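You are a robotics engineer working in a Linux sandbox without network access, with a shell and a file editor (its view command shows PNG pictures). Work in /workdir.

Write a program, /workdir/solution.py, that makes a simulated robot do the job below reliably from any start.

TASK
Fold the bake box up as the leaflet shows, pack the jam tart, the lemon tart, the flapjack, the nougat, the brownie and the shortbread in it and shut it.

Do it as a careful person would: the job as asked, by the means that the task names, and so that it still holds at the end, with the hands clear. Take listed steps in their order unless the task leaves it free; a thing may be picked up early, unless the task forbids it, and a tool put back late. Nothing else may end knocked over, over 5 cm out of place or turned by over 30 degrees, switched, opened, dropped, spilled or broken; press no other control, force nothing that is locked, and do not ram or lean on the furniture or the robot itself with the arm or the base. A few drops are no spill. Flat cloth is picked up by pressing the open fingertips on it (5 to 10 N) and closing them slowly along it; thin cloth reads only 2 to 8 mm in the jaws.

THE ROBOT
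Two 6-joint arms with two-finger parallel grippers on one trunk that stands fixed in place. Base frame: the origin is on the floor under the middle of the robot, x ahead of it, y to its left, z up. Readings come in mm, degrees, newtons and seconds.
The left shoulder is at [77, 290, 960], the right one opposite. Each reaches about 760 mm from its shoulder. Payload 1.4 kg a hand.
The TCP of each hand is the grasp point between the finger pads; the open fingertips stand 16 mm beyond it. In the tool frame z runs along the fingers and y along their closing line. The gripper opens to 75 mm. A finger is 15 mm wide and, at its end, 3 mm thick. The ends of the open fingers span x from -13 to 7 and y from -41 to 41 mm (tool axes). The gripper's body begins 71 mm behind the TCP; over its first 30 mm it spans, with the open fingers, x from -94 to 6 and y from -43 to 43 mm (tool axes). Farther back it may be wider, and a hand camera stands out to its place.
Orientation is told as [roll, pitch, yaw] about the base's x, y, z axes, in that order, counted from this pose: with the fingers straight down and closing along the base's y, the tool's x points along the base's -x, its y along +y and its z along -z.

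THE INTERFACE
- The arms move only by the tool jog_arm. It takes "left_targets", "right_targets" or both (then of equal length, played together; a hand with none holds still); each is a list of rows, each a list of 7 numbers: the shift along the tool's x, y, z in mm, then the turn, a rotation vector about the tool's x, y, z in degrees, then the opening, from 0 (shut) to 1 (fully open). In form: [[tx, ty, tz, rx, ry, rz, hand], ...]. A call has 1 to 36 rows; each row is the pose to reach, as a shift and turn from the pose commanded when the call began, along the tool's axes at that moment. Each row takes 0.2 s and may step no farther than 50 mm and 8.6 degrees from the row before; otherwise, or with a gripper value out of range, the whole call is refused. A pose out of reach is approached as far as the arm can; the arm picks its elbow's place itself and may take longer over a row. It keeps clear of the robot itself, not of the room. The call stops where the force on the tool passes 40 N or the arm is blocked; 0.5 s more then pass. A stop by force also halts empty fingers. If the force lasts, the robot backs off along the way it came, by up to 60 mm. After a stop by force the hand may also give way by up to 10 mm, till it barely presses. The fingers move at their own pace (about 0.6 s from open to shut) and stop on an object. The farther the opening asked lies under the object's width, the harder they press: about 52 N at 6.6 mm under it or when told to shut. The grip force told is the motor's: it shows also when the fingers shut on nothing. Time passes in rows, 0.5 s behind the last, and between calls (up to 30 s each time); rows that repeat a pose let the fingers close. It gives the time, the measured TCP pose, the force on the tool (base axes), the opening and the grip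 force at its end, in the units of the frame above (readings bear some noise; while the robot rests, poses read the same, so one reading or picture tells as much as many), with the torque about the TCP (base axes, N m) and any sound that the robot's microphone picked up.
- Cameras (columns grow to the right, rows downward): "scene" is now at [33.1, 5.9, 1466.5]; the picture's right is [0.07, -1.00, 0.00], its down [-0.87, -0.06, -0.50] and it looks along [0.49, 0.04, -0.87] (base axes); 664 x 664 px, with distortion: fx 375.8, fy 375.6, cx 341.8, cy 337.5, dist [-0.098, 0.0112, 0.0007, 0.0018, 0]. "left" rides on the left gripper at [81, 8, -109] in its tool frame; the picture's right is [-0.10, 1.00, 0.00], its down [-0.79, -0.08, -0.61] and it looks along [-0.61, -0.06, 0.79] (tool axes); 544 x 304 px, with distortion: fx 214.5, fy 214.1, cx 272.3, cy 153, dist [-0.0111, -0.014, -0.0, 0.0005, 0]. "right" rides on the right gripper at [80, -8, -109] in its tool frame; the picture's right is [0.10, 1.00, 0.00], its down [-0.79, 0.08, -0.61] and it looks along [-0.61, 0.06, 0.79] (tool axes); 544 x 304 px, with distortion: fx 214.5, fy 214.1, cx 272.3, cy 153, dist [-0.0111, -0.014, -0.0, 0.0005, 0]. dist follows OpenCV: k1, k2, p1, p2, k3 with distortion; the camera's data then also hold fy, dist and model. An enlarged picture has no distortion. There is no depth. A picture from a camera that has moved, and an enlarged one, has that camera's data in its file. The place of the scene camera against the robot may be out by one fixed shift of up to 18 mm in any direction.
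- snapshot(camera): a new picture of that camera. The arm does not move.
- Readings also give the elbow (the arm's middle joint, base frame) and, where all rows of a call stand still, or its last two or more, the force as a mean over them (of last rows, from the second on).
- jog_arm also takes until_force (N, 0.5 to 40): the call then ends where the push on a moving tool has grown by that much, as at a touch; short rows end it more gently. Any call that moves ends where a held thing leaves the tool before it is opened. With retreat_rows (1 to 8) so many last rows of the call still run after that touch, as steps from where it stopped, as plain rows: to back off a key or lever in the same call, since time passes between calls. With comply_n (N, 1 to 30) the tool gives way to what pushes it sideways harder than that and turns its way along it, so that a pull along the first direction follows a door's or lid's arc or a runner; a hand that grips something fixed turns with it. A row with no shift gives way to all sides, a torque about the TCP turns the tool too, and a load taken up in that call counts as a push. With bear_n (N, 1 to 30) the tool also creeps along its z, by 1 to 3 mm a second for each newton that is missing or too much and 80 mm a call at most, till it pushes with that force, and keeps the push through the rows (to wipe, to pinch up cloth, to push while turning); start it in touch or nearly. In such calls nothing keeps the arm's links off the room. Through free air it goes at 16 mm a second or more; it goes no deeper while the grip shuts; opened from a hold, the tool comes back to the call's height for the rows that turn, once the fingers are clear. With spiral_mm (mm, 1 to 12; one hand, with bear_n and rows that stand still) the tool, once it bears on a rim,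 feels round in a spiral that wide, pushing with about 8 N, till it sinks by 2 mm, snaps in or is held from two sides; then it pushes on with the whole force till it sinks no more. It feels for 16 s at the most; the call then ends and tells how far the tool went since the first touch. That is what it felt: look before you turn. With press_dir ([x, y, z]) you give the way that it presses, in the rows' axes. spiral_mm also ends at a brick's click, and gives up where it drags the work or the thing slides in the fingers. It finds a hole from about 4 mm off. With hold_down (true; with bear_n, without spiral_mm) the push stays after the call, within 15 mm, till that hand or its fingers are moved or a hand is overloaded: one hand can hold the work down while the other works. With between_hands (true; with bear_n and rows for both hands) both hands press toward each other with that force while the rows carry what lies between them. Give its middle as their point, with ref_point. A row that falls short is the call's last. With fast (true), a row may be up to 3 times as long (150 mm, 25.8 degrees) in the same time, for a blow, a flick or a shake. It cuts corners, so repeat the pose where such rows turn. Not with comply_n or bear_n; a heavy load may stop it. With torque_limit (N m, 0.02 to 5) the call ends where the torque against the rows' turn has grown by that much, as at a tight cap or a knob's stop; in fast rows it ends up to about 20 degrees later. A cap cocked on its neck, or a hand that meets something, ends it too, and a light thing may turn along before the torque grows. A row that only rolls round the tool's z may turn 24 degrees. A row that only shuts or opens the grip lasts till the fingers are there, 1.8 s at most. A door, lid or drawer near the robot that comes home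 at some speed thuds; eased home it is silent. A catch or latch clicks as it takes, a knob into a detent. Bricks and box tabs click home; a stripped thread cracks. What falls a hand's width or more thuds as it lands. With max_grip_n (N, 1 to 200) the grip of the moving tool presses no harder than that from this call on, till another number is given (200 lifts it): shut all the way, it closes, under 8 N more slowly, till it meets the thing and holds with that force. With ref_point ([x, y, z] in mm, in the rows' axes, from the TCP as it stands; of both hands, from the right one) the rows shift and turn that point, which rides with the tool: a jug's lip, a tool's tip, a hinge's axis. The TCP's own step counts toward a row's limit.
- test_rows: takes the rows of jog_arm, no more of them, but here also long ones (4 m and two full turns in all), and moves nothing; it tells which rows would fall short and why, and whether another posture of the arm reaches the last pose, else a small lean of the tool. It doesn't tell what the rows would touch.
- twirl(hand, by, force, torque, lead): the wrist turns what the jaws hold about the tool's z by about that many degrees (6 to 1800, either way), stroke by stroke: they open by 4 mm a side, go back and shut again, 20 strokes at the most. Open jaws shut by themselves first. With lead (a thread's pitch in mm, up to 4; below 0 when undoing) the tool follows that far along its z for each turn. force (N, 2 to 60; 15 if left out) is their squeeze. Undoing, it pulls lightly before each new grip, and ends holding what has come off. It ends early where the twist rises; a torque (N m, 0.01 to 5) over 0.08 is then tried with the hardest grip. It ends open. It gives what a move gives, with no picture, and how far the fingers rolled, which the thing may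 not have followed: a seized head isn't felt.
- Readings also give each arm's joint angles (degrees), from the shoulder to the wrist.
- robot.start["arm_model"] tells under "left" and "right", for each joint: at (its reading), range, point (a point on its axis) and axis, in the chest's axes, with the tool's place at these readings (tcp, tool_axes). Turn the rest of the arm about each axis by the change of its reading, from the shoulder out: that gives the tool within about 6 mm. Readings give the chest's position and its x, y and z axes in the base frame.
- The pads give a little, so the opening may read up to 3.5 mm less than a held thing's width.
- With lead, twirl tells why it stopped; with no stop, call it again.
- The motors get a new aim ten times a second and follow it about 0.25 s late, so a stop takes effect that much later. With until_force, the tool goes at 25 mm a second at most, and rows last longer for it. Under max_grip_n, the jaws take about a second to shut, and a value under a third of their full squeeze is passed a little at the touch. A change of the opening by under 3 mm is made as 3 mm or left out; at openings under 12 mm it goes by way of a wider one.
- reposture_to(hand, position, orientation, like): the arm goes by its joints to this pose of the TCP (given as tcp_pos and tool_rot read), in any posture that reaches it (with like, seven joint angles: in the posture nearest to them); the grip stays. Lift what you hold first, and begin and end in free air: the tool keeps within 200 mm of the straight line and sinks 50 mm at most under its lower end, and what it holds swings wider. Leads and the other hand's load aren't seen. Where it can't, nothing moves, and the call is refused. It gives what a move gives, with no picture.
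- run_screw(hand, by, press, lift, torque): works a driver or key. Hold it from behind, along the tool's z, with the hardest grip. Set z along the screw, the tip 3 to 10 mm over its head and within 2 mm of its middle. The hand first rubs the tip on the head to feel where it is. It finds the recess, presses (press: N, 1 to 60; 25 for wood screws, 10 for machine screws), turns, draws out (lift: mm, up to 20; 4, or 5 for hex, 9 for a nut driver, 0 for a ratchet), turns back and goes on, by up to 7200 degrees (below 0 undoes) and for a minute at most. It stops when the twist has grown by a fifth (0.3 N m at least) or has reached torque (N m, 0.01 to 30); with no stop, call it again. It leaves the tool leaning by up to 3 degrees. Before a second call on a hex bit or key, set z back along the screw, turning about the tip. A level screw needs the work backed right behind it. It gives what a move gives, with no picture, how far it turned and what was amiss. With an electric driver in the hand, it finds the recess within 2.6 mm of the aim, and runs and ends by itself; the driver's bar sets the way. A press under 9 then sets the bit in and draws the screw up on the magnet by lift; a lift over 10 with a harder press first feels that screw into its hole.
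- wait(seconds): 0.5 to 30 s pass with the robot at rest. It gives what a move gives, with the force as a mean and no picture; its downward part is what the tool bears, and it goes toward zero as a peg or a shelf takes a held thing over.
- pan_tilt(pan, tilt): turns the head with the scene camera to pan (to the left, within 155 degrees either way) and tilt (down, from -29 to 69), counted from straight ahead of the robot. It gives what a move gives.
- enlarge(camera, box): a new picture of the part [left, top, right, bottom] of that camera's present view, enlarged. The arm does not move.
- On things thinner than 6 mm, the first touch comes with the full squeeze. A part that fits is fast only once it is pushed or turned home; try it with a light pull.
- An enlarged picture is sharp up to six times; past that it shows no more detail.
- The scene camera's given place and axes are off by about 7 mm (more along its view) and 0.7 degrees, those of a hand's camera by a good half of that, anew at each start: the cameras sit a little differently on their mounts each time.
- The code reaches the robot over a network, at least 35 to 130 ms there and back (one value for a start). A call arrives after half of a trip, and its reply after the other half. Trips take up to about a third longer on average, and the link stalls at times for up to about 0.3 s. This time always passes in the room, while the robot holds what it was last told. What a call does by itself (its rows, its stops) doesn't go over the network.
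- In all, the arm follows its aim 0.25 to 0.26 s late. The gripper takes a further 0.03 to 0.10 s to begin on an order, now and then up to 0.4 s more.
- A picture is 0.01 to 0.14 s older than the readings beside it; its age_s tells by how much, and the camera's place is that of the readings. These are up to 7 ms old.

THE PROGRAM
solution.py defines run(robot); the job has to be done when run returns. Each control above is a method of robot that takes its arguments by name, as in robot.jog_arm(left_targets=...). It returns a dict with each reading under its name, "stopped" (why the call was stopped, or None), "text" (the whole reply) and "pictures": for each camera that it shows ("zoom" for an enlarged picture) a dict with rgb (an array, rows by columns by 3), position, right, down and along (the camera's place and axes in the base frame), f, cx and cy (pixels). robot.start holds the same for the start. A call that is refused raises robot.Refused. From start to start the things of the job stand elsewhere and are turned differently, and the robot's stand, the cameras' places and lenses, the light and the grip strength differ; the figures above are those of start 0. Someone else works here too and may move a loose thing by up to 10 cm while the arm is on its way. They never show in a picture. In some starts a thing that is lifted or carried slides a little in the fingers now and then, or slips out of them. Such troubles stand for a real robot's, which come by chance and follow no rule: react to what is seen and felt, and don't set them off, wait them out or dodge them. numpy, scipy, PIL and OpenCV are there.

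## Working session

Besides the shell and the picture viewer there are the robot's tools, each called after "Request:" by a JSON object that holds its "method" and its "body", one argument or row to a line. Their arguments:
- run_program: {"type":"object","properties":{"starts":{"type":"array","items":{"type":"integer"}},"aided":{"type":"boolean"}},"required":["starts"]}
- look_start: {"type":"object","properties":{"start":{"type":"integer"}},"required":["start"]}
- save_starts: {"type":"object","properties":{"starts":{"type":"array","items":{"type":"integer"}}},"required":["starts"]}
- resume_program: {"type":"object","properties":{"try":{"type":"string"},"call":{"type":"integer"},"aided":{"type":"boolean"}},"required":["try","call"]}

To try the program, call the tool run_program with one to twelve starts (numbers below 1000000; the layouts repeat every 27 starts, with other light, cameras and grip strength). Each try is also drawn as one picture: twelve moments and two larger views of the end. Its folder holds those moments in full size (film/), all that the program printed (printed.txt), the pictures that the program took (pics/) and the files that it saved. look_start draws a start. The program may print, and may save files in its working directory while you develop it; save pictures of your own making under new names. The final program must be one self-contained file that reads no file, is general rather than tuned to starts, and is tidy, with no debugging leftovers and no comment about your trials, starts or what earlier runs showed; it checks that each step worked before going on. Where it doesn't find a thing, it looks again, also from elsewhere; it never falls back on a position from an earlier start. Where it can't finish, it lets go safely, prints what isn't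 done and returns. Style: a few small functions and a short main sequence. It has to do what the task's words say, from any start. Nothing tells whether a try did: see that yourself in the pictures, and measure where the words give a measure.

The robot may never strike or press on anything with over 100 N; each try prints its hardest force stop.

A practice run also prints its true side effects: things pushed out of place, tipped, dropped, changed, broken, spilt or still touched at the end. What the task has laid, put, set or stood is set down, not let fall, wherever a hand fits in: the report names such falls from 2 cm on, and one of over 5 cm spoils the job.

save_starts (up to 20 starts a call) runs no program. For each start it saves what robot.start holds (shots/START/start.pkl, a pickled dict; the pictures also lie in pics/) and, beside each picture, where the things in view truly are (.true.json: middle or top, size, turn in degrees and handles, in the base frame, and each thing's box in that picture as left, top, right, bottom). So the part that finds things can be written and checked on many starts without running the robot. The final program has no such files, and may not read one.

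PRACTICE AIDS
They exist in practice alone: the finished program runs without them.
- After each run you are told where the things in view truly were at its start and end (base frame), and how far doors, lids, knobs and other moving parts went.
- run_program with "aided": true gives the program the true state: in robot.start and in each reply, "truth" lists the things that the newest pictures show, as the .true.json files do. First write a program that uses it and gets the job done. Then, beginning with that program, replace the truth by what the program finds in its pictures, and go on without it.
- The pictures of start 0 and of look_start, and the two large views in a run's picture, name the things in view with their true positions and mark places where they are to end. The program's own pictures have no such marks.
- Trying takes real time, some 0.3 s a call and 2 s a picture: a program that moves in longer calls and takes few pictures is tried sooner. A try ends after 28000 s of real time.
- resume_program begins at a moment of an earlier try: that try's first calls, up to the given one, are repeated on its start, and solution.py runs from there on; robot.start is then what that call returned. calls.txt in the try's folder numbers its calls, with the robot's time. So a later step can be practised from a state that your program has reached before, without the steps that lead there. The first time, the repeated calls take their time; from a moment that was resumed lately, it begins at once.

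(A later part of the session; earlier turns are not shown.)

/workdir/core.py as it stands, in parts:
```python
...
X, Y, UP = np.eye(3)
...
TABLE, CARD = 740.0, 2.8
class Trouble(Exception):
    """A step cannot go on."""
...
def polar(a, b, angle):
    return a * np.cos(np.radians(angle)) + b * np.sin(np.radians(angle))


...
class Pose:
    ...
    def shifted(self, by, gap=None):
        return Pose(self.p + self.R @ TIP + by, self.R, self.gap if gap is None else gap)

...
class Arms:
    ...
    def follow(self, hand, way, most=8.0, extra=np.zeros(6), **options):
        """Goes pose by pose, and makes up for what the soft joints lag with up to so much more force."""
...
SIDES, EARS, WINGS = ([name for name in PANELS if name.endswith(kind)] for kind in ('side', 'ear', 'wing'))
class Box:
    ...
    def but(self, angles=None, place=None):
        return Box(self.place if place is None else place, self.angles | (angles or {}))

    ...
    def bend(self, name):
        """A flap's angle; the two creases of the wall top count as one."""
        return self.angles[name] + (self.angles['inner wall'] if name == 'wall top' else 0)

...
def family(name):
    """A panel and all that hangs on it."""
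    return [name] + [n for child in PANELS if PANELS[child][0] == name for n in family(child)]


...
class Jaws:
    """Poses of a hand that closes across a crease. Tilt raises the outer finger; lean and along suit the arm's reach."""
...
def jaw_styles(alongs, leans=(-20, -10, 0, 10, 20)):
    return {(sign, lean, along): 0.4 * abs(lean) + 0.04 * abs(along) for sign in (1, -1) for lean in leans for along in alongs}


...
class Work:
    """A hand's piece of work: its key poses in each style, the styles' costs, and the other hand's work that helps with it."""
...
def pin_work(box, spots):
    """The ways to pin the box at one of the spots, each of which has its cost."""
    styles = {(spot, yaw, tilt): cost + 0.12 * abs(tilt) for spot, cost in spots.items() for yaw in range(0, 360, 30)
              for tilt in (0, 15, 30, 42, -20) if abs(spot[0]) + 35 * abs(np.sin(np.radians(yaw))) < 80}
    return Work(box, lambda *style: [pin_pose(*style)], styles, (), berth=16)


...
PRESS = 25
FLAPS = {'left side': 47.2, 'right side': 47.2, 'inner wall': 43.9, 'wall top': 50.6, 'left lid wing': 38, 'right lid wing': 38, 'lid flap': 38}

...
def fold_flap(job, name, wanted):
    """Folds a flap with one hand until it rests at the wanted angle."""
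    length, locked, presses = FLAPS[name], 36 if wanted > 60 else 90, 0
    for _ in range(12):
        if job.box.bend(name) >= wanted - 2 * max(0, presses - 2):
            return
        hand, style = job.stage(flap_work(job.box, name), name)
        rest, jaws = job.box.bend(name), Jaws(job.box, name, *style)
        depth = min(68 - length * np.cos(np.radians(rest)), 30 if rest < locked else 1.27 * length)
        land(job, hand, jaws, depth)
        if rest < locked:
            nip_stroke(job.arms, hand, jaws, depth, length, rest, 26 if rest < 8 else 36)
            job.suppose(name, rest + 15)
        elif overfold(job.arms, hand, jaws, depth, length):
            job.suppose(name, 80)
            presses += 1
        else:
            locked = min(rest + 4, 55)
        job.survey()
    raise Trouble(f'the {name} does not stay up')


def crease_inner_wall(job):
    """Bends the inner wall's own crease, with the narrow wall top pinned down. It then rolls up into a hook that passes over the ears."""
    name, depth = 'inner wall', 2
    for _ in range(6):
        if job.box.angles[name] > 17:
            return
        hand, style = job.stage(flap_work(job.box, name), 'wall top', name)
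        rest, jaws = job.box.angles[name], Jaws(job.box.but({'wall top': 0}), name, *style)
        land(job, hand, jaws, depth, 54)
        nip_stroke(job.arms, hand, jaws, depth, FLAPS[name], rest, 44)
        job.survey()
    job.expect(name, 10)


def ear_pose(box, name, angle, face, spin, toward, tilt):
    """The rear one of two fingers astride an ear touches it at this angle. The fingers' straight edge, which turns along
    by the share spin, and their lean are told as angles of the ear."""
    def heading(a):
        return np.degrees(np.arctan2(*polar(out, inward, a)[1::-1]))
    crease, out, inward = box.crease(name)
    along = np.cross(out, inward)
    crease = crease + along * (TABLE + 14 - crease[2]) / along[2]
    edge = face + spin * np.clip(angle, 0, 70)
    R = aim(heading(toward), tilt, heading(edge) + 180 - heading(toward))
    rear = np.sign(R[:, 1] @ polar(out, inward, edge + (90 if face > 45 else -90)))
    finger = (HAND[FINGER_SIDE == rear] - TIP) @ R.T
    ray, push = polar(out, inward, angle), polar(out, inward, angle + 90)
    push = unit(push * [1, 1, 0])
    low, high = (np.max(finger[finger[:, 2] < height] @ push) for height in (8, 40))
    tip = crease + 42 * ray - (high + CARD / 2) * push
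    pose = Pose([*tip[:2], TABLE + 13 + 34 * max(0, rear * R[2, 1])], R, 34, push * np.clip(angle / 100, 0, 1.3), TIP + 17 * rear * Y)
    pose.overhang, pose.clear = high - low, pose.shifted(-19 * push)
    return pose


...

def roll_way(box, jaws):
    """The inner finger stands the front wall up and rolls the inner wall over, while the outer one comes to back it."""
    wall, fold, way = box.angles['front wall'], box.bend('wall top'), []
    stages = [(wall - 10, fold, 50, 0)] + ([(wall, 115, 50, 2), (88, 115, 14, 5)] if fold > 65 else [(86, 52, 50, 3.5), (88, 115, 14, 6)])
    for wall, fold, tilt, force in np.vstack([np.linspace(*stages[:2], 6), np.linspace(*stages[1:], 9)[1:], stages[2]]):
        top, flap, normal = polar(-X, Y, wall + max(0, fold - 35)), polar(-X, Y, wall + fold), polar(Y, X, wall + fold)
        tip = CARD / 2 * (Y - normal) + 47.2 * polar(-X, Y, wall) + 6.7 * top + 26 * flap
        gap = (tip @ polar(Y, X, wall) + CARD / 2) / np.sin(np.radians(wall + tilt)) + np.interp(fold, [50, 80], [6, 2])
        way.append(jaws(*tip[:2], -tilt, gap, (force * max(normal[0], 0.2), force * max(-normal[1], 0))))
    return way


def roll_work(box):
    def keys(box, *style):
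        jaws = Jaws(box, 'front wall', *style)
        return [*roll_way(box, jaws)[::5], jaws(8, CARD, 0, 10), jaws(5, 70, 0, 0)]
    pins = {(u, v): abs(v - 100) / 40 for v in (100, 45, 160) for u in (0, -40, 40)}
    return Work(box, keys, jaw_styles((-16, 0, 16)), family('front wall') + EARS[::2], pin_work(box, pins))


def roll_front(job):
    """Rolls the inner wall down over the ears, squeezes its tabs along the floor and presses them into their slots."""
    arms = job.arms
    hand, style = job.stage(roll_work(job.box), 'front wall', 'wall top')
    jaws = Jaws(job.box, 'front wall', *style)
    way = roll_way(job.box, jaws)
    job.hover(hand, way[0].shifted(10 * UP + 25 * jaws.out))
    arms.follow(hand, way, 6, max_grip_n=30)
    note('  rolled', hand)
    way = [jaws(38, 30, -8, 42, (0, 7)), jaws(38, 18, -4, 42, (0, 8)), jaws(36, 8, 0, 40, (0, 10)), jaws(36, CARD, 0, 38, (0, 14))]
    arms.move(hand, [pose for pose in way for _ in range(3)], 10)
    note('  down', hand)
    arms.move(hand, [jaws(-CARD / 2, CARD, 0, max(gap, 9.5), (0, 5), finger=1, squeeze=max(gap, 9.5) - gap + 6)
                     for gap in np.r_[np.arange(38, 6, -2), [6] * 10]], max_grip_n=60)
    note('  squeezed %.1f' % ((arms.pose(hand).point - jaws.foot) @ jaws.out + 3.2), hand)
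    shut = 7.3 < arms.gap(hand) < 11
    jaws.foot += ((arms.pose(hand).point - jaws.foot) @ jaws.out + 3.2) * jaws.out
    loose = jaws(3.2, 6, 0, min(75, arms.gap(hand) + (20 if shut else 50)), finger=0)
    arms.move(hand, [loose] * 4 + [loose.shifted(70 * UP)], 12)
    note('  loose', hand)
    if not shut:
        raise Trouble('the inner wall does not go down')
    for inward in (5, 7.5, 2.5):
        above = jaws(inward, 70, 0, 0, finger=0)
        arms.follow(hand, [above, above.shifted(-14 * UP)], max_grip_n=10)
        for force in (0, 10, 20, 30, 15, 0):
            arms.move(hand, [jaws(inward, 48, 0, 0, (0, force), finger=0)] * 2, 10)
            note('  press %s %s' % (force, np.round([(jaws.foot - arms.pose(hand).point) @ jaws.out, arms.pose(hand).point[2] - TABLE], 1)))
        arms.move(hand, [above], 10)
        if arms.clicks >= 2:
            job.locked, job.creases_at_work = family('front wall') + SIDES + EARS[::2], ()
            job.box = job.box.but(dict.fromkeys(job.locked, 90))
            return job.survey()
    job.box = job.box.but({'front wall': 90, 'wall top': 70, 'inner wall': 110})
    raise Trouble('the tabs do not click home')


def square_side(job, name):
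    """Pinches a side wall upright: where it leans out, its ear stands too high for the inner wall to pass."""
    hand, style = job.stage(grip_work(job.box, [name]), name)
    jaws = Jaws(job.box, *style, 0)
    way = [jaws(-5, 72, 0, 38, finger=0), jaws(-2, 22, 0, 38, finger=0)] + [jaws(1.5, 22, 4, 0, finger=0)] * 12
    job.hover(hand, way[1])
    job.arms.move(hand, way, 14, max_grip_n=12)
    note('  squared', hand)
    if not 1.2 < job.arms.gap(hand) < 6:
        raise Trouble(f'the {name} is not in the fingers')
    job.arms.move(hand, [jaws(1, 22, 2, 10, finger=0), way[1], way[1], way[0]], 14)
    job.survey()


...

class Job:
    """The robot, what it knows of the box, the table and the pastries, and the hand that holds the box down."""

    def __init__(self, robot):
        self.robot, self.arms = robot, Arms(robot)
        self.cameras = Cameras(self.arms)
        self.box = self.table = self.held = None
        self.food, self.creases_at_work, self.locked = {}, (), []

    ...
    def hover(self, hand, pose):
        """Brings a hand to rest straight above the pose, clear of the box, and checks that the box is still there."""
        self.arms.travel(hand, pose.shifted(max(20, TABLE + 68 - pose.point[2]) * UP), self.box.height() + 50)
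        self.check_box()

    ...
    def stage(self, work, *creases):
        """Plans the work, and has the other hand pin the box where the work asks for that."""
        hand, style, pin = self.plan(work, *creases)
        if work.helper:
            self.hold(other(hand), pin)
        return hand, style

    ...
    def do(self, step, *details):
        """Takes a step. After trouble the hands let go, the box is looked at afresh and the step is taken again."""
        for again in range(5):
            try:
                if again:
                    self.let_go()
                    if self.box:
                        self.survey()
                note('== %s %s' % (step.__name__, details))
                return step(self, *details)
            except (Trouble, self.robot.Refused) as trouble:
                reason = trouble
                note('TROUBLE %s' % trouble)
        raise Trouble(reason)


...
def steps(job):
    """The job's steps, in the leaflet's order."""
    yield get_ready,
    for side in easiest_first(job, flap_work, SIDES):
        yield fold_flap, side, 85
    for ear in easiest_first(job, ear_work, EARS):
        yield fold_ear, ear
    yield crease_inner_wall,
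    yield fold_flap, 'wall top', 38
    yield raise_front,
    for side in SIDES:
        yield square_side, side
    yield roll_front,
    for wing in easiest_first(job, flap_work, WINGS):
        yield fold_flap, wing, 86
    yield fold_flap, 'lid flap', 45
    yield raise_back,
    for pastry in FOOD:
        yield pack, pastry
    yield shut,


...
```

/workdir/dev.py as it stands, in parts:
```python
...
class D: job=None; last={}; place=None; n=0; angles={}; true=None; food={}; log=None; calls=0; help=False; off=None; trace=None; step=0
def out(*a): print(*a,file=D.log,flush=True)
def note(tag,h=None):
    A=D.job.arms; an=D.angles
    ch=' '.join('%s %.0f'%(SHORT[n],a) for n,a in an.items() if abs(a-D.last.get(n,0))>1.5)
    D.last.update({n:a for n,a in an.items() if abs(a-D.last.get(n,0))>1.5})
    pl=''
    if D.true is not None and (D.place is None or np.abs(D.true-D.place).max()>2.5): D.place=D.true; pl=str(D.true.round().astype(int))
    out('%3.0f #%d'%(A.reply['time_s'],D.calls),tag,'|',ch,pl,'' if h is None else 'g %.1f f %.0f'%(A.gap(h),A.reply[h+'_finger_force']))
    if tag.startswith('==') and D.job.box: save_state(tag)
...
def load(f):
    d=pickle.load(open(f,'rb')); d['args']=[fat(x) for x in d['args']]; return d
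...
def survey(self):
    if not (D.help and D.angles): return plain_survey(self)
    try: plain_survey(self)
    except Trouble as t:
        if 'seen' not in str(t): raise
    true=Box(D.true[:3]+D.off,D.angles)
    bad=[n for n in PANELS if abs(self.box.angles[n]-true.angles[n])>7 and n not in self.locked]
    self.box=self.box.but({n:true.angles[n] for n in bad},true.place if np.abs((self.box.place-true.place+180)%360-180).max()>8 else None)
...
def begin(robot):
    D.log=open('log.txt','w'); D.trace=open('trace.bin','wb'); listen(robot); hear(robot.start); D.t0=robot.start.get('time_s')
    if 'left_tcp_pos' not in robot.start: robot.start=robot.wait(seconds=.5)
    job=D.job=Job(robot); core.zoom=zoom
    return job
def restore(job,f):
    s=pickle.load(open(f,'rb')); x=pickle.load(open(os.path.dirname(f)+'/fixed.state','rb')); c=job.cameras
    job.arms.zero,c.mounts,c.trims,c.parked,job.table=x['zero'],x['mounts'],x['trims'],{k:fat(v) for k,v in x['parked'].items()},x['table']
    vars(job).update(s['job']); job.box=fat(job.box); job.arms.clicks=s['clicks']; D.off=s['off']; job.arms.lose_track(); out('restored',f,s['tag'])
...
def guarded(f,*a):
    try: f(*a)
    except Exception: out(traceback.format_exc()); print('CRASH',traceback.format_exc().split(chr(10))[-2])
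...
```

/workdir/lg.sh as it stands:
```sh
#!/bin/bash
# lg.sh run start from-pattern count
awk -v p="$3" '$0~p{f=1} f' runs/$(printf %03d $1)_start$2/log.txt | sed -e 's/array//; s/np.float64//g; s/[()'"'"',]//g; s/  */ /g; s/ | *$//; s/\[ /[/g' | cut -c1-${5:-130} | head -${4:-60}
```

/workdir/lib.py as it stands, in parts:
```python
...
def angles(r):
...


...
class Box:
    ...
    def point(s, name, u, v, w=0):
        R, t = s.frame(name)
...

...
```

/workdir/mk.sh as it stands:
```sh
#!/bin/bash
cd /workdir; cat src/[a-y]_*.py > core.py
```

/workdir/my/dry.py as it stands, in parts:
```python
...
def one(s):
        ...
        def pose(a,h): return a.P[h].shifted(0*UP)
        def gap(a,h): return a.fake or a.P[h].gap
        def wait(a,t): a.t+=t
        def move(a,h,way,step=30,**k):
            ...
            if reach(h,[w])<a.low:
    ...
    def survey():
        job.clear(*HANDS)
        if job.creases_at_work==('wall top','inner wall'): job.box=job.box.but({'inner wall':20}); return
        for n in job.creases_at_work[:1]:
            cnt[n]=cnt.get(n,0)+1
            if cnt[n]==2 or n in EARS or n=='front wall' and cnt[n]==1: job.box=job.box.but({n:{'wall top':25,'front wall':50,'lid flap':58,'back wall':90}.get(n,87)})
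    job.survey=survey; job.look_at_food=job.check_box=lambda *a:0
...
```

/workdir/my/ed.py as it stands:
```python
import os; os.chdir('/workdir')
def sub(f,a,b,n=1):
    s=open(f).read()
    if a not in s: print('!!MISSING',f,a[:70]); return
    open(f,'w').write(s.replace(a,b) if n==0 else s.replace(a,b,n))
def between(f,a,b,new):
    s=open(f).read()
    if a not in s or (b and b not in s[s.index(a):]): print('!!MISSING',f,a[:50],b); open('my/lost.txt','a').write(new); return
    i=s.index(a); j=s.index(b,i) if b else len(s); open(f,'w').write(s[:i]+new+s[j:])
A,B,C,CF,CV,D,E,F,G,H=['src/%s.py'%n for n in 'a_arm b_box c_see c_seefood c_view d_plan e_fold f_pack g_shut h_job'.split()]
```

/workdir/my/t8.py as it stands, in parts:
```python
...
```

```bash
cd /workdir && ./lg.sh 68 53 '== fold_flap' 42 110 | grep -v plan; for d in runs/068*; do echo $d $(grep -E '^ *[0-9]+ #[0-9]+ ==' $d/log.txt | grep -v roll| awk '{printf "%s ", $1}') $(grep -m1 '== crease' $d/log.txt | awk '{print $2}') T$(grep -c TROUBLE $d/log.txt) bad$(awk '/== crease/{exit} /!/{n++} END{print n+0}' $d/log.txt); done; grep -h TROUBLE runs/068*/log.txt | cut -d' ' -f3- | cut -c1-60 | sort | uniq -c
```

```text
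107 #48 == fold_flap right side 85
136 #53 stroke 16.8/20.8 chord 61.7 | RS 11 g 55.4 f 0
147 #59 s4 0.99 [1 0 0] RS=9
166 #64 stroke 17.0/21.4 chord 57.6 | RS 61 g 50.8 f 4
178 #70 s5 0.97 [0 0 0] RS=37 | RS 31 
204 #80 s6 0.97 [0 0 0] RS=36 | [341 236 -15 0] 
223 #85 stroke 21.7/29.6 chord 42.2 | RS 108 g 35.2 f 0
235 #91 s7 0.98 [1 0 0] RS=60 | RS 59 
255 #96 tilted | RFE -8 RS 138 RBE -8 g 27.9 f 3
257 #98 over 27.6 [-0.6 1.6 22.8] | g 27.9 f 2
268 #104 s8 0.97 [0 0 0] RS=77 | RFE -0 RS 78 RBE -0 
286 #109 tilted | RFE -9 RS 139 RBE -9 g 36.3 f 3
294 #111 over 34.9 [2.8 -2.2 23.0] | RFE -39 RS 152 RBE -40 g 34.5 f 5
306 #117 s9 0.95 [0 0 0] RS=88 !RFE=-9 !RBE=-1 | RFE -18 RS 89 RBE -19 [330 243 -17 0] 
306 #117 == fold_flap left side 85
322 #121 slid | [393 301 -56 1] g 2.4 f 20
331 #127 s10 0.98 [-1 0 0]
348 #132 stroke 21.0/20.8 chord 65.2 | LS 5 g 55.7 f 0
356 #138 s11 0.98 [-1 -1 0] LS=6
373 #143 stroke 21.0/21.0 chord 64.0 | LS 46 [391 304 -56 0] g 56.8 f 6
382 #149 s12 0.96 [-1 0 0] LS=21 | LS 21 
399 #154 stroke 21.8/24.0 chord 54.2 | LS 85 g 46.4 f 0
408 #160 s13 0.95 [-1 0 0] LS=45 | LS 45 
424 #165 tilted | LS 135 g 23.3 f 1
427 #167 over 21.9 [-2.0 2.0 22.4] | LFE -2 LBE -2 g 23.3 f 1
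435 #173 s14 0.97 [-2 0 0] LS=75 | LS 75 
451 #178 tilted | LFE -11 LS 140 LBE -11 [389 307 -56 0] g 34.8 f 3
458 #180 over 34.2 [-0.3 2.5 24.8] | LFE -24 LS 145 LBE -24 g 35.0 f 4
467 #186 s15 0.97 [-1 0 0] LS=85 | LFE -10 LS 86 LBE -10 
467 #186 == fold_ear right front ear
runs/068_start28 0 112 439 601 657 780 833 946 1003 1032 1144 1170 #348 T5 bad2
runs/068_start30 0 106 236 374 456 628 678 789 841 870 985 1006 #317 T5 bad1
runs/068_start33 0 102 290 409 465 514 617 688 750 781 894 918 #274 T5 bad0
runs/068_start38 0 107 274 468 520 599 668 753 815 847 934 958 #291 T5 bad1
runs/068_start50 0 107 291 481 610 800 880 956 987 1049 1135 1161 #362 T5 bad2
runs/068_start53 0 107 306 467 589 641 722 824 892 926 979 1002 #316 T5 bad1
runs/068_start61 0 112 317 439 543 727 833 887 990 1020 1053 1137 1161 #381 T6 bad0
runs/068_start62 0 107 288 437 494 574 665 766 885 914 997 1019 #298 T5 bad1
runs/068_start64 0 107 293 437 491 544 660 845 893 961 993 1076 1099 #348 T6 bad2
runs/068_start66 0 106 230 374 426 508 560 681 771 804 892 918 #268 T5 bad1
     49 TROUBLE the inner wall does not go down |   
      2 TROUBLE the left front ear does not stay folded |   
      1 TROUBLE the right arm was stopped: stopped in row 12 (right 
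```

```bash
cd /workdir && PYTHONPATH=my python3 - <<'E'
from ed import *
between(E,"def crease_inner_wall","def ear_pose","")
sub(E,"'inner wall': 43.9, ","")
sub(E,"30 if rest < locked else 1.27 * length)","30 if rest < locked or name == 'wall top' else 1.27 * length)")
sub(H,"    yield crease_inner_wall,\n    yield fold_flap, 'wall top', 38","    yield fold_flap, 'wall top', 68")
between(E,"def roll_way","    for inward in (5, 7.5",'''def roll_way(box, jaws):
    """The outer fingertip stands the front wall up. Only then the inner one rolls the inner wall down, or it would push the ears away."""
    rest, fold = box.angles['front wall'], np.clip(box.bend('wall top') - 90, 5, 50)
    way = [jaws(*(38 * polar(-X, Y, wall) - CARD / 2 * X)[:2], -44, 72, np.interp(wall, [45, 85], [0, 7]) * polar(-Y, X, wall)[:2], finger=1)
           for wall in [*np.linspace(min(rest, 75) - 18, 94, 6), 94]]
    way.append(jaws(1, 38, -44, 52, (7, 0), finger=1))
    for angle, force in zip([fold - 14, *np.linspace(fold, 76, 8)], [(6, 1), (4, 6)] + [(3, 11)] * 7):
        inward, height = (33 * polar(X, -Y, angle))[:2] + [8, 49]
        tilt = np.interp(angle, [-10, 10, 65], [32, 18, 0])
        way.append(jaws(inward + 2, height, -tilt, (inward + 1) / np.cos(np.radians(tilt)), np.multiply(force, np.cos(np.radians(angle)))))
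    return way


def roll_work(box):
    def keys(box, *style):
        jaws = Jaws(box, 'front wall', *style)
        return [*roll_way(box, jaws)[:8:7], jaws(8, CARD, 0, 10), jaws(5, 70, 0, 0)]
    pins = {(u, v): abs(v - 100) / 40 for v in (100, 45, 160) for u in (0, -40, 40)}
    return Work(box, keys, jaw_styles((-16, 0, 16)), family('front wall') + EARS[::2], pin_work(box, pins))


def roll_front(job):
    """Rolls the inner wall down over the ears, squeezes its tabs along the floor and presses them into their slots."""
    arms = job.arms
    hand, style = job.stage(roll_work(job.box), 'front wall', 'wall top')
    jaws = Jaws(job.box, 'front wall', *style)
    way = roll_way(job.box, jaws)
    job.hover(hand, way[0].shifted(-40 * way[0].R[:, 2]))
    arms.move(hand, [way[0].shifted(-40 * way[0].R[:, 2])])
    lag = arms.follow(hand, way, 8, max_grip_n=50)
    note('  rolled', hand)
    arms.follow(hand, [jaws(0, 13, 0, gap, finger=1, squeeze=squeeze) for gap, squeeze in ((13, 3), (9.5, 6))], 3, lag / 2)
    arms.wait(3)
    note('  squeezed %.1f' % ((arms.pose(hand).point - jaws.foot) @ jaws.out + 3.2), hand)
    shut = 7.3 < arms.gap(hand) < 11
    jaws.foot += ((arms.pose(hand).point - jaws.foot) @ jaws.out + 3.2) * jaws.out
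    arms.move(hand, [jaws(3.2, 11, 0, arms.gap(hand) + 2, finger=0)] * 4, 12)
    note('  eased', hand)
    loose = jaws(3.2, 11, 0, min(75, arms.gap(hand) + (20 if shut else 50)), finger=0)
    arms.move(hand, [loose] * 4 + [loose.shifted(65 * UP)], 12)
    note('  loose', hand)
    if not shut:
        raise Trouble('the inner wall does not go down')
''')
between(E,"    for inward in (5, 7.5","def square_side",'''    for inward in (5, 7.5, 2.5):
        if arms.clicks < 2:
            above = jaws(inward, 70, 0, 0, finger=0)
            arms.follow(hand, [above, above.shifted(-14 * UP)], max_grip_n=10)
            for force in (0, 10, 20, 30, 15, 0):
                arms.move(hand, [jaws(inward, 48, 0, 0, (0, force), finger=0)] * 2, 10)
                note('  press %s %s' % (force, np.round([(jaws.foot - arms.pose(hand).point) @ jaws.out, arms.pose(hand).point[2] - TABLE], 1)))
            arms.move(hand, [above], 10)
    job.box = job.box.but(dict.fromkeys(family('front wall'), 90))
    if arms.clicks < 2:
        raise Trouble('the tabs do not click home')
    job.locked, job.creases_at_work = family('front wall') + SIDES + EARS[::2], ()
    job.survey()


''')
open('dev.py','a').write('''def resume(robot,runs,first=None,help=True,steps=None):
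    """finds the saved state with this time and pose and goes on from its step"""
    job=begin(robot); core.Job=lambda r:job; D.help=help
    fs=[f for r in runs for f in glob.glob('/workdir/runs/%03d_*/*_*.state'%r) if abs(float(f.split('_')[-1][:-6])-D.t0)<25]
    def far(f):
        s=pickle.load(open(f,'rb')); return abs(s['time']-D.t0)+(0 if D.true is None else np.abs(s['job']['box'].place-s['off']-D.true[:3]).sum())
    f=min(fs,key=far); restore(job,f); tag=first or pickle.load(open(f,'rb'))['tag']; out(time.ctime()); plain=core.steps
    core.steps=steps or (lambda job: itertools.dropwhile(lambda s: not tag.startswith('== %s %s'%(s[0].__name__,str(tuple(s[1:2]))[:-2])),plain(job)))
    guarded(core.run,robot); out(time.ctime())
''')
E
./mk.sh; cat > solution.py <<'E'
import sys; sys.path.insert(0,'/workdir')
import dev
def run(robot): dev.resume(robot,[68],"== fold_flap ('wall top'")
E
cd my; sed -i "s/'wall top':25/'wall top':76/" dry.py; python3 dry.py 0 26; cd ..; for s in 33 53 66 38; do n=$(grep -m1 '== crease' runs/068_start$s/log.txt | awk '{print substr($2,2)}'); echo $s $n; grep -E "^ *($((n-1))|$n|$((n+1)))\b" runs/068_start$s/calls.txt | cut -c1-90; done
```

```text
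0 f256 884s cpu44 sl6 raise_back>(22 l-8 j3=96z112)
26 f224 846s cpu43 sl6 
33 274
273 688.5 s enlarge
274 688.6 s enlarge
275 696.1 s jog_arm
53 316
315 824.0 s enlarge
316 824.2 s enlarge
317 832.1 s jog_arm
66 268
267 681.5 s enlarge
268 681.7 s enlarge
269 689.8 s jog_arm
38 291
290 752.9 s enlarge
291 753.0 s enlarge
292 760.7 s jog_arm
```

```bash
cd /workdir && cat > solution.py <<'E'
import sys; sys.path.insert(0,'/workdir')
import dev
from core import *
def run(robot): dev.resume(robot,[68],steps=lambda job:[(fold_flap,'wall top',68),(raise_front,),(square_side,SIDES[0]),(square_side,SIDES[1]),(roll_front,),(dev.stop,)])
E
cat >> dev.py <<'E'
def stop(job): pass
E
sed -i 's/for again in range(5):/for again in range(TRIES):/' src/h_job.py; sed -i 's/^class Job:/TRIES = 2\n\n\nclass Job:/' src/h_job.py; ./mk.sh
```

```text
(no output)
```

Request:
{"method": "resume_program", "body": {
  "try": "068_start33",
  "call": 274,
  "aided": true
}}

```text
start 33: the program ran to its end; ended at 1339 s after 260 calls; force stops 0; side effects: none; picture: runs/069_start33/film.png
truly, at the start (base frame, mm): bake box middle [559.0, 244.0, 741.0], turned 32.0 degrees; jam tart middle [459.0, -244.0, 752.0], turned -14.0 degrees; bake box inside top [558.0, 246.0, 743.0], turned 32.0 degrees; lemon tart middle [531.0, -269.0, 752.0], turned -26.0 degrees; flapjack middle [484.0, -174.0, 753.0], turned -15.0 degrees; nougat middle [555.0, -199.0, 754.0], turned -22.0 degrees; brownie middle [508.0, -103.0, 754.0], turned -11.0 degrees; shortbread middle [580.0, -128.0, 752.0], turned -24.0 degrees; bake box left side middle [462.0, 183.0, 741.0], turned to 0.0 degrees (shut 90.0, open 0.0); bake box left back ear middle [409.0, 267.0, 741.0], turned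 to 0.0 degrees (shut 90.0, open 0.0); bake box left front ear middle [517.0, 96.0, 741.0], turned to -0.0 degrees (shut 90.0, open 0.0); bake box left lid wing middle [364.0, 356.0, 741.0], turned to 0.0 degrees (shut 90.0, open 0.0); bake box back wall middle [505.0, 329.0, 741.0], turned to -0.0 degrees (shut 90.0, open 0.0); bake box front wall middle [613.0, 160.0, 741.0], turned to -0.0 degrees (shut 90.0, open 0.0); bake box wall top middle [627.0, 137.0, 741.0], turned to -0.0 degrees (shut 90.0, open 0.0); bake box inner wall middle [641.0, 115.0, 741.0], turned to 0.0 degrees (shut 90.0, open 0.0)
truly, at the end (base frame, mm): bake box middle [438.0, 104.0, 742.0], turned -44.0 degrees; jam tart middle [459.0, -244.0, 752.0], turned -14.0 degrees; bake box inside top [439.0, 105.0, 743.0], turned -44.0 degrees; lemon tart middle [531.0, -269.0, 752.0], turned -26.0 degrees; flapjack middle [484.0, -174.0, 753.0], turned -15.0 degrees; nougat middle [555.0, -199.0, 754.0], turned -22.0 degrees; brownie middle [508.0, -103.0, 754.0], turned -11.0 degrees; shortbread middle [580.0, -128.0, 752.0], turned -24.0 degrees; bake box left lid wing middle [500.0, 319.0, 742.0], turned to 0.1 degrees (shut 90.0, open 0.0); bake box left back ear middle [442.0, 204.0, 767.0], turned to 84.8 degrees (shut 90.0, open 0.0); bake box left side middle [371.0, 168.0, 765.0], turned to 86.7 degrees (shut 90.0, open 0.0); baking tray middle [520.0, -186.0, 744.0], turned -19.0 degrees
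truly, parts that move: bake box left side turns from 90 (shut) to 0 (open) degrees: 0 at the start, 0 to 150.3 on the way, 86.7 at the end; bake box left back ear turns from 90 (shut) to 0 (open) degrees: 0 at the start, -42.8 to 145.7 on the way, 84.8 at the end; bake box left front ear turns from 90 (shut) to 0 (open) degrees: -0 at the start, -42.9 to 142.4 on the way, 84.9 at the end; bake box left lid wing turns from 90 (shut) to 0 (open) degrees: 0 at the start, 0 to 0.1 on the way, 0.1 at the end; bake box back wall turns from 90 (shut) to 0 (open) degrees: -0 at the start, -0.6 to 4.5 on the way, -0.1 at the end; bake box front wall turns from 90 (shut) to 0 (open) degrees: -0 at the start, -0.1 to 91.7 on the way, 51.4 at the end; bake box wall top turns from 90 (shut) to 0 (open) degrees: -0 at the start, -0 to 96 on the way, 34.1 at the end; bake box inner wall turns from 90 (shut) to 0 (open) degrees: 0 at the start, -3.4 to 81.6 on the way, 46 at the end
Not done from this step on: roll front (the inner wall does not go down)
```

Request:
{"method": "resume_program", "body": {
  "try": "068_start53",
  "call": 316,
  "aided": true
}}

```text
start 53: the program ran to its end; ended at 1277 s after 198 calls; force stops 0; side effects: none; picture: runs/070_start53/film.png
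truly, at the start (base frame, mm): bake box middle [345.0, 235.0, 741.0], turned -15.0 degrees; jam tart middle [228.0, -167.0, 752.0], turned 0.0 degrees; bake box inside top [345.0, 236.0, 743.0], turned -15.0 degrees; lemon tart middle [304.0, -173.0, 752.0], turned -12.0 degrees; flapjack middle [235.0, -93.0, 753.0], turned -1.0 degrees; nougat middle [310.0, -99.0, 754.0], turned -8.0 degrees; brownie middle [241.0, -18.0, 754.0], turned 3.0 degrees; shortbread middle [316.0, -24.0, 752.0], turned -10.0 degrees; bake box wall top middle [312.0, 112.0, 741.0], turned to -0.0 degrees (shut 90.0, open 0.0); bake box inner wall middle [305.0, 86.0, 741.0], turned to 0.0 degrees (shut 90.0, open 0.0); bake box front wall middle [319.0, 138.0, 741.0], turned to -0.0 degrees (shut 90.0, open 0.0); baking tray middle [272.0, -96.0, 744.0], turned -5.0 degrees; bake box right front ear middle [430.0, 106.0, 741.0], turned to -0.0 degrees (shut 90.0, open 0.0); bake box left front ear middle [207.0, 165.0, 741.0], turned to -0.0 degrees (shut 90.0, open 0.0); bake box right side middle [456.0, 205.0, 741.0], turned to 0.0 degrees (shut 90.0, open 0.0); bake box left side middle [234.0, 264.0, 741.0], turned to 0.0 degrees (shut 90.0, open 0.0)
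truly, at the end (base frame, mm): bake box middle [381.0, 234.0, 742.0], turned 2.0 degrees; jam tart middle [228.0, -167.0, 752.0], turned 0.0 degrees; bake box inside top [381.0, 236.0, 743.0], turned 2.0 degrees; lemon tart middle [304.0, -173.0, 752.0], turned -12.0 degrees; flapjack middle [235.0, -93.0, 753.0], turned -1.0 degrees; nougat middle [310.0, -99.0, 754.0], turned -8.0 degrees; brownie middle [241.0, -18.0, 754.0], turned 3.0 degrees; shortbread middle [316.0, -24.0, 752.0], turned -10.0 degrees; bake box left lid wing middle [270.0, 428.0, 742.0], turned to 0.3 degrees (shut 90.0, open 0.0); bake box lid flap middle [371.0, 520.0, 742.0], turned to 0.1 degrees (shut 90.0, open 0.0); bake box lid middle [375.0, 429.0, 741.0], turned to 0.0 degrees (shut 90.0, open 0.0); bake box left back ear middle [310.0, 305.0, 769.0], turned to 89.3 degrees (shut 90.0, open 0.0); bake box back wall middle [378.0, 334.0, 742.0], turned to -0.0 degrees (shut 90.0, open 0.0); bake box right lid wing middle [479.0, 436.0, 742.0], turned to 0.2 degrees (shut 90.0, open 0.0); bake box left side middle [286.0, 231.0, 765.0], turned to 80.4 degrees (shut 90.0, open 0.0); bake box right back ear middle [445.0, 311.0, 766.0], turned to 86.5 degrees (shut 90.0, open 0.0)
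truly, parts that move: bake box wall top turns from 90 (shut) to 0 (open) degrees: -0 at the start, -0 to 130.5 on the way, 52.3 at the end; bake box inner wall turns from 90 (shut) to 0 (open) degrees: 0 at the start, -0.6 to 17.2 on the way, 6.3 at the end; bake box front wall turns from 90 (shut) to 0 (open) degrees: -0 at the start, -0.1 to 75 on the way, 31.9 at the end; bake box right front ear turns from 90 (shut) to 0 (open) degrees: -0 at the start, -39.2 to 152.4 on the way, 86.5 at the end; bake box left front ear turns from 90 (shut) to 0 (open) degrees: -0 at the start, -24.3 to 152.2 on the way, 84 at the end; bake box right side turns from 90 (shut) to 0 (open) degrees: 0 at the start, 0 to 151.6 on the way, 88 at the end; bake box left side turns from 90 (shut) to 0 (open) degrees: 0 at the start, 0 to 144.8 on the way, 80.4 at the end; bake box left lid wing turns from 90 (shut) to 0 (open) degrees: 0 at the start, 0 to 0.3 on the way, 0.3 at the end
Not done from this step on: roll front (the inner wall does not go down)
```

```bash
cd /workdir; ls -d runs/069* runs/070*; ./lg.sh 69 33 . 60 100 | grep -v plan; ./lg.sh 70 53 . 60 100 | grep -v plan
```

```text
runs/069_start33
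runs/070_start53
restored /workdir/runs/068_start33/0274_688.4.state == crease_inner_wall 
Sun Jan 3 14:05:55 2027
689 #0 == fold_flap wall top 68 | LBE 85 LS 89 RBE 82 [435 176 -19 0] 
707 #7 stroke 21.6/17.4 chord 69.1 | IW 14 WT 24 LFE 84 RFE 75 RS 83 g 64.1 f 9
716 #13 s0 0.93 [0 0 0] WT=10 | IW 1 WT 8 
734 #18 stroke 21.9/17.7 chord 68.0 | IW 17 WT 33 g 65.5 f 7
743 #24 s1 0.93 [0 0 0] WT=22 !IW=-7 | IW 4 WT 14 
762 #29 stroke 24.3/19.8 chord 60.7 | IW 16 WT 54 [437 180 -19 0] g 54.0 f 7
771 #35 s2 0.93 [0 0 0] WT=27 | IW 5 WT 26 
789 #40 stroke 29.1/24.3 chord 50.8 | IW 16 WT 84 g 42.8 f 0
798 #46 s3 0.93 [0 0 0] WT=44 | IW 6 WT 44 
845 #51 tilted | WT 95 FW 34 g 32.8 f 17
848 #53 over 19.3 [-1.1 -2.0 27.3] | g 32.8 f 17
857 #59 s4 0.88 [1 0 -1] !FW=0 !WT=78 | WT 56 FW 12 [438 184 -18 0] 
894 #64 tilted | WT 94 FW 36 g 36.4 f 16
896 #66 over 19.3 [1.4 -2.5 27.1] | g 36.4 f 16
905 #72 s5 0.93 [0 0 -1] WT=61 | WT 56 FW 14 
922 #77 tilted | WT 96 FW 34 g 33.3 f 19
925 #79 over 19.3 [-2.4 -1.5 28.4] | g 33.3 f 20
934 #85 s6 0.93 [1 -1 0] WT=62 | WT 56 FW 12 
962 #90 tilted | WT 95 FW 34 g 32.8 f 19
964 #92 over 19.3 [-1.8 -1.9 28.6] | g 32.8 f 19
973 #98 s7 0.93 [0 0 -1] WT=63 | WT 56 FW 12 
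991 #103 tilted | WT 95 FW 35 g 35.0 f 20
993 #105 over 19.3 [-2.1 -1.0 29.3] | g 35.0 f 20
1002 #111 s8 0.93 [0 0 0] WT=65 !IW=-1 | WT 56 FW 12 
1034 #116 tilted | WT 94 FW 35 g 35.0 f 17
1037 #118 over 19.3 [-2.4 -0.9 28.4] | g 35.0 f 18
1046 #124 s9 0.93 [0 -1 0] WT=62 | WT 56 FW 13 
1046 #124 == raise_front
1070 #128 slid | [479 112 -56 1] g 2.5 f 18
1078 #134 s10 0.97 [0 1 -1]
1099 #140 pinched | IW 3 WT 50 g 2.2 f 34
1112 #152 carried | LS 86 IW -3 WT 10 FW 83 RFE 88 g 2.2 f 34
1130 #160 s11 0.95 [0 1 0] FW=45 !WT=25 | IW 1 FW 46 RFE 76 RS 79 
1130 #160 == square_side left side
1148 #163 squared | LS 92 WT 27 LFE 89 g 2.8 f 22
1156 #169 s12 0.87 [0 0 0] !FW=53 !WT=5 LS=90 | LS 89 LFE 86 
1156 #169 == square_side right side
1170 #172 squared | FW 43 RFE 88 RS 92 [476 117 -56 0] g 2.8 f 11
1179 #178 s13 0.95 [0 0 0] RS=88 | RFE 84 RS 87 
1179 #178 == roll_front
1206 #192 STOP stopped in row 1 right hand: the held thing left the tool; the commanded pose is now 
1219 #202 rolled | IW 4 WT 41 FW 36 LFE 84 RFE 76 [522 142 -54 0] g 16.2 f 2
1225 #205 squeezed -11.6 | IW 0 WT 50 FW 43 [523 138 -56 0] g 5.3 f 17
restored /workdir/runs/068_start53/0316_823.7.state == crease_inner_wall 
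Sun Jan 3 14:52:12 2027
824 #0 == fold_flap wall top 68 | RBE 87 LBE 90 RS 89 [414 205 34 0] 
843 #7 stroke 16.7/17.4 chord 65.1 | WT 4 LFE 80 RFE 87 LS 79 g 58.1 f 0
853 #13 s0 0.96 [0 0 -1] WT=11
874 #18 stroke 20.1/17.5 chord 67.2 | IW 16 WT 28 g 60.3 f 6
885 #24 s1 0.97 [0 1 -1] WT=21 !IW=-10 | IW 2 WT 10 
904 #29 stroke 16.5/18.5 chord 59.7 | IW 17 WT 44 RFE 84 g 53.5 f 5
915 #35 s2 0.97 [-1 1 0] WT=23 | IW 4 WT 20 
935 #40 stroke 19.4/21.4 chord 55.6 | IW 17 WT 70 g 48.0 f 0
946 #46 s3 0.94 [0 1 0] WT=41 !IW=-7 | IW 5 WT 31 
968 #51 tilted | IW 13 WT 130 LFE 85 g 18.7 f 0
970 #53 over 17.8 [-0.4 0.3 22.4] | g 18.7 f 0
981 #59 s4 0.95 [-1 1 -1] WT=82 !IW=-0 | IW 7 WT 73 
981 #59 == raise_front
1008 #65 pinched | g 2.2 f 31
1022 #77 carried | IW -1 WT 16 FW 75 [410 203 31 0] g 2.4 f 32
1038 #85 s5 0.94 [0 0 0] FW=40 !WT=40 | IW 4 FW 41 RFE 87 
1038 #85 == square_side left side
1054 #88 squared | WT 37 LFE 89 LS 92 [415 205 31 0] g 2.6 f 19
1062 #94 s6 0.94 [0 1 0] !IW=11 LS=87 | LFE 87 LS 86 
1062 #94 == square_side right side
1074 #97 squared | RS 92 RFE 88 g 2.9 f 10
1082 #103 s7 0.94 [0 1 0] RS=90 | RS 90 RFE 87 
1082 #103 == roll_front
1102 #107 slid | RS 88 [374 185 -19 1] g 2.4 f 17
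1112 #113 s8 0.92 [0 2 0]
1139 #127 STOP stopped in row 1 right hand: the held thing left the tool; the commanded pose is now 
1152 #137 rolled | LBE 108 WT 44 FW 34 [378 235 -17 0] g 17.4 f 0
1154 #139 STOP stopped in row 1 right hand: the held thing left the tool; the commanded pose is now 
1159 #141 squeezed -4.2 | g 3.3 f 1
1160 #142 eased | IW 6 FW 20 g 4.8 f 1
1164 #143 loose | WT 52 FW 31 g 54.6 f 0
1164 #143 TROUBLE the inner wall does not go down
1182 #153 s9 0.71 [-5 -15 0] FW=35 WT=45 !LBE=105 !RBE=97 | LBE 90 LS 83 
1182 #153 == roll_front
1208 #157 slid | [366 179 2 1] g 2.6 f 17
1216 #163 s10 0.93 [-1 1 0]
1247 #183 STOP stopped in row 1 right hand: the held thing left the tool; the commanded pose is now 
1251 #187 rolled | FW 35 LFE 78 [380 233 3 0] g 16.5 f 0
1258 #190 squeezed -8.0 | IW 1 WT 64 FW 29 g 5.9 f 21
1259 #191 eased | IW 6 FW 21 g 7.5 f 3
1262 #192 loose | WT 52 FW 32 LFE 84 g 57.4 f 0
1262 #192 TROUBLE the inner wall does not go down
1277 #198 END cpu 64 {LF: 0 LID: 0 RLW: 0 LLW: 0 BW: 0 RBE: 86 LBE: 89 RS: 88 IW: 6 WT: 52 FW: 32 LF
Sun Jan 3 15:08:06 2027
```

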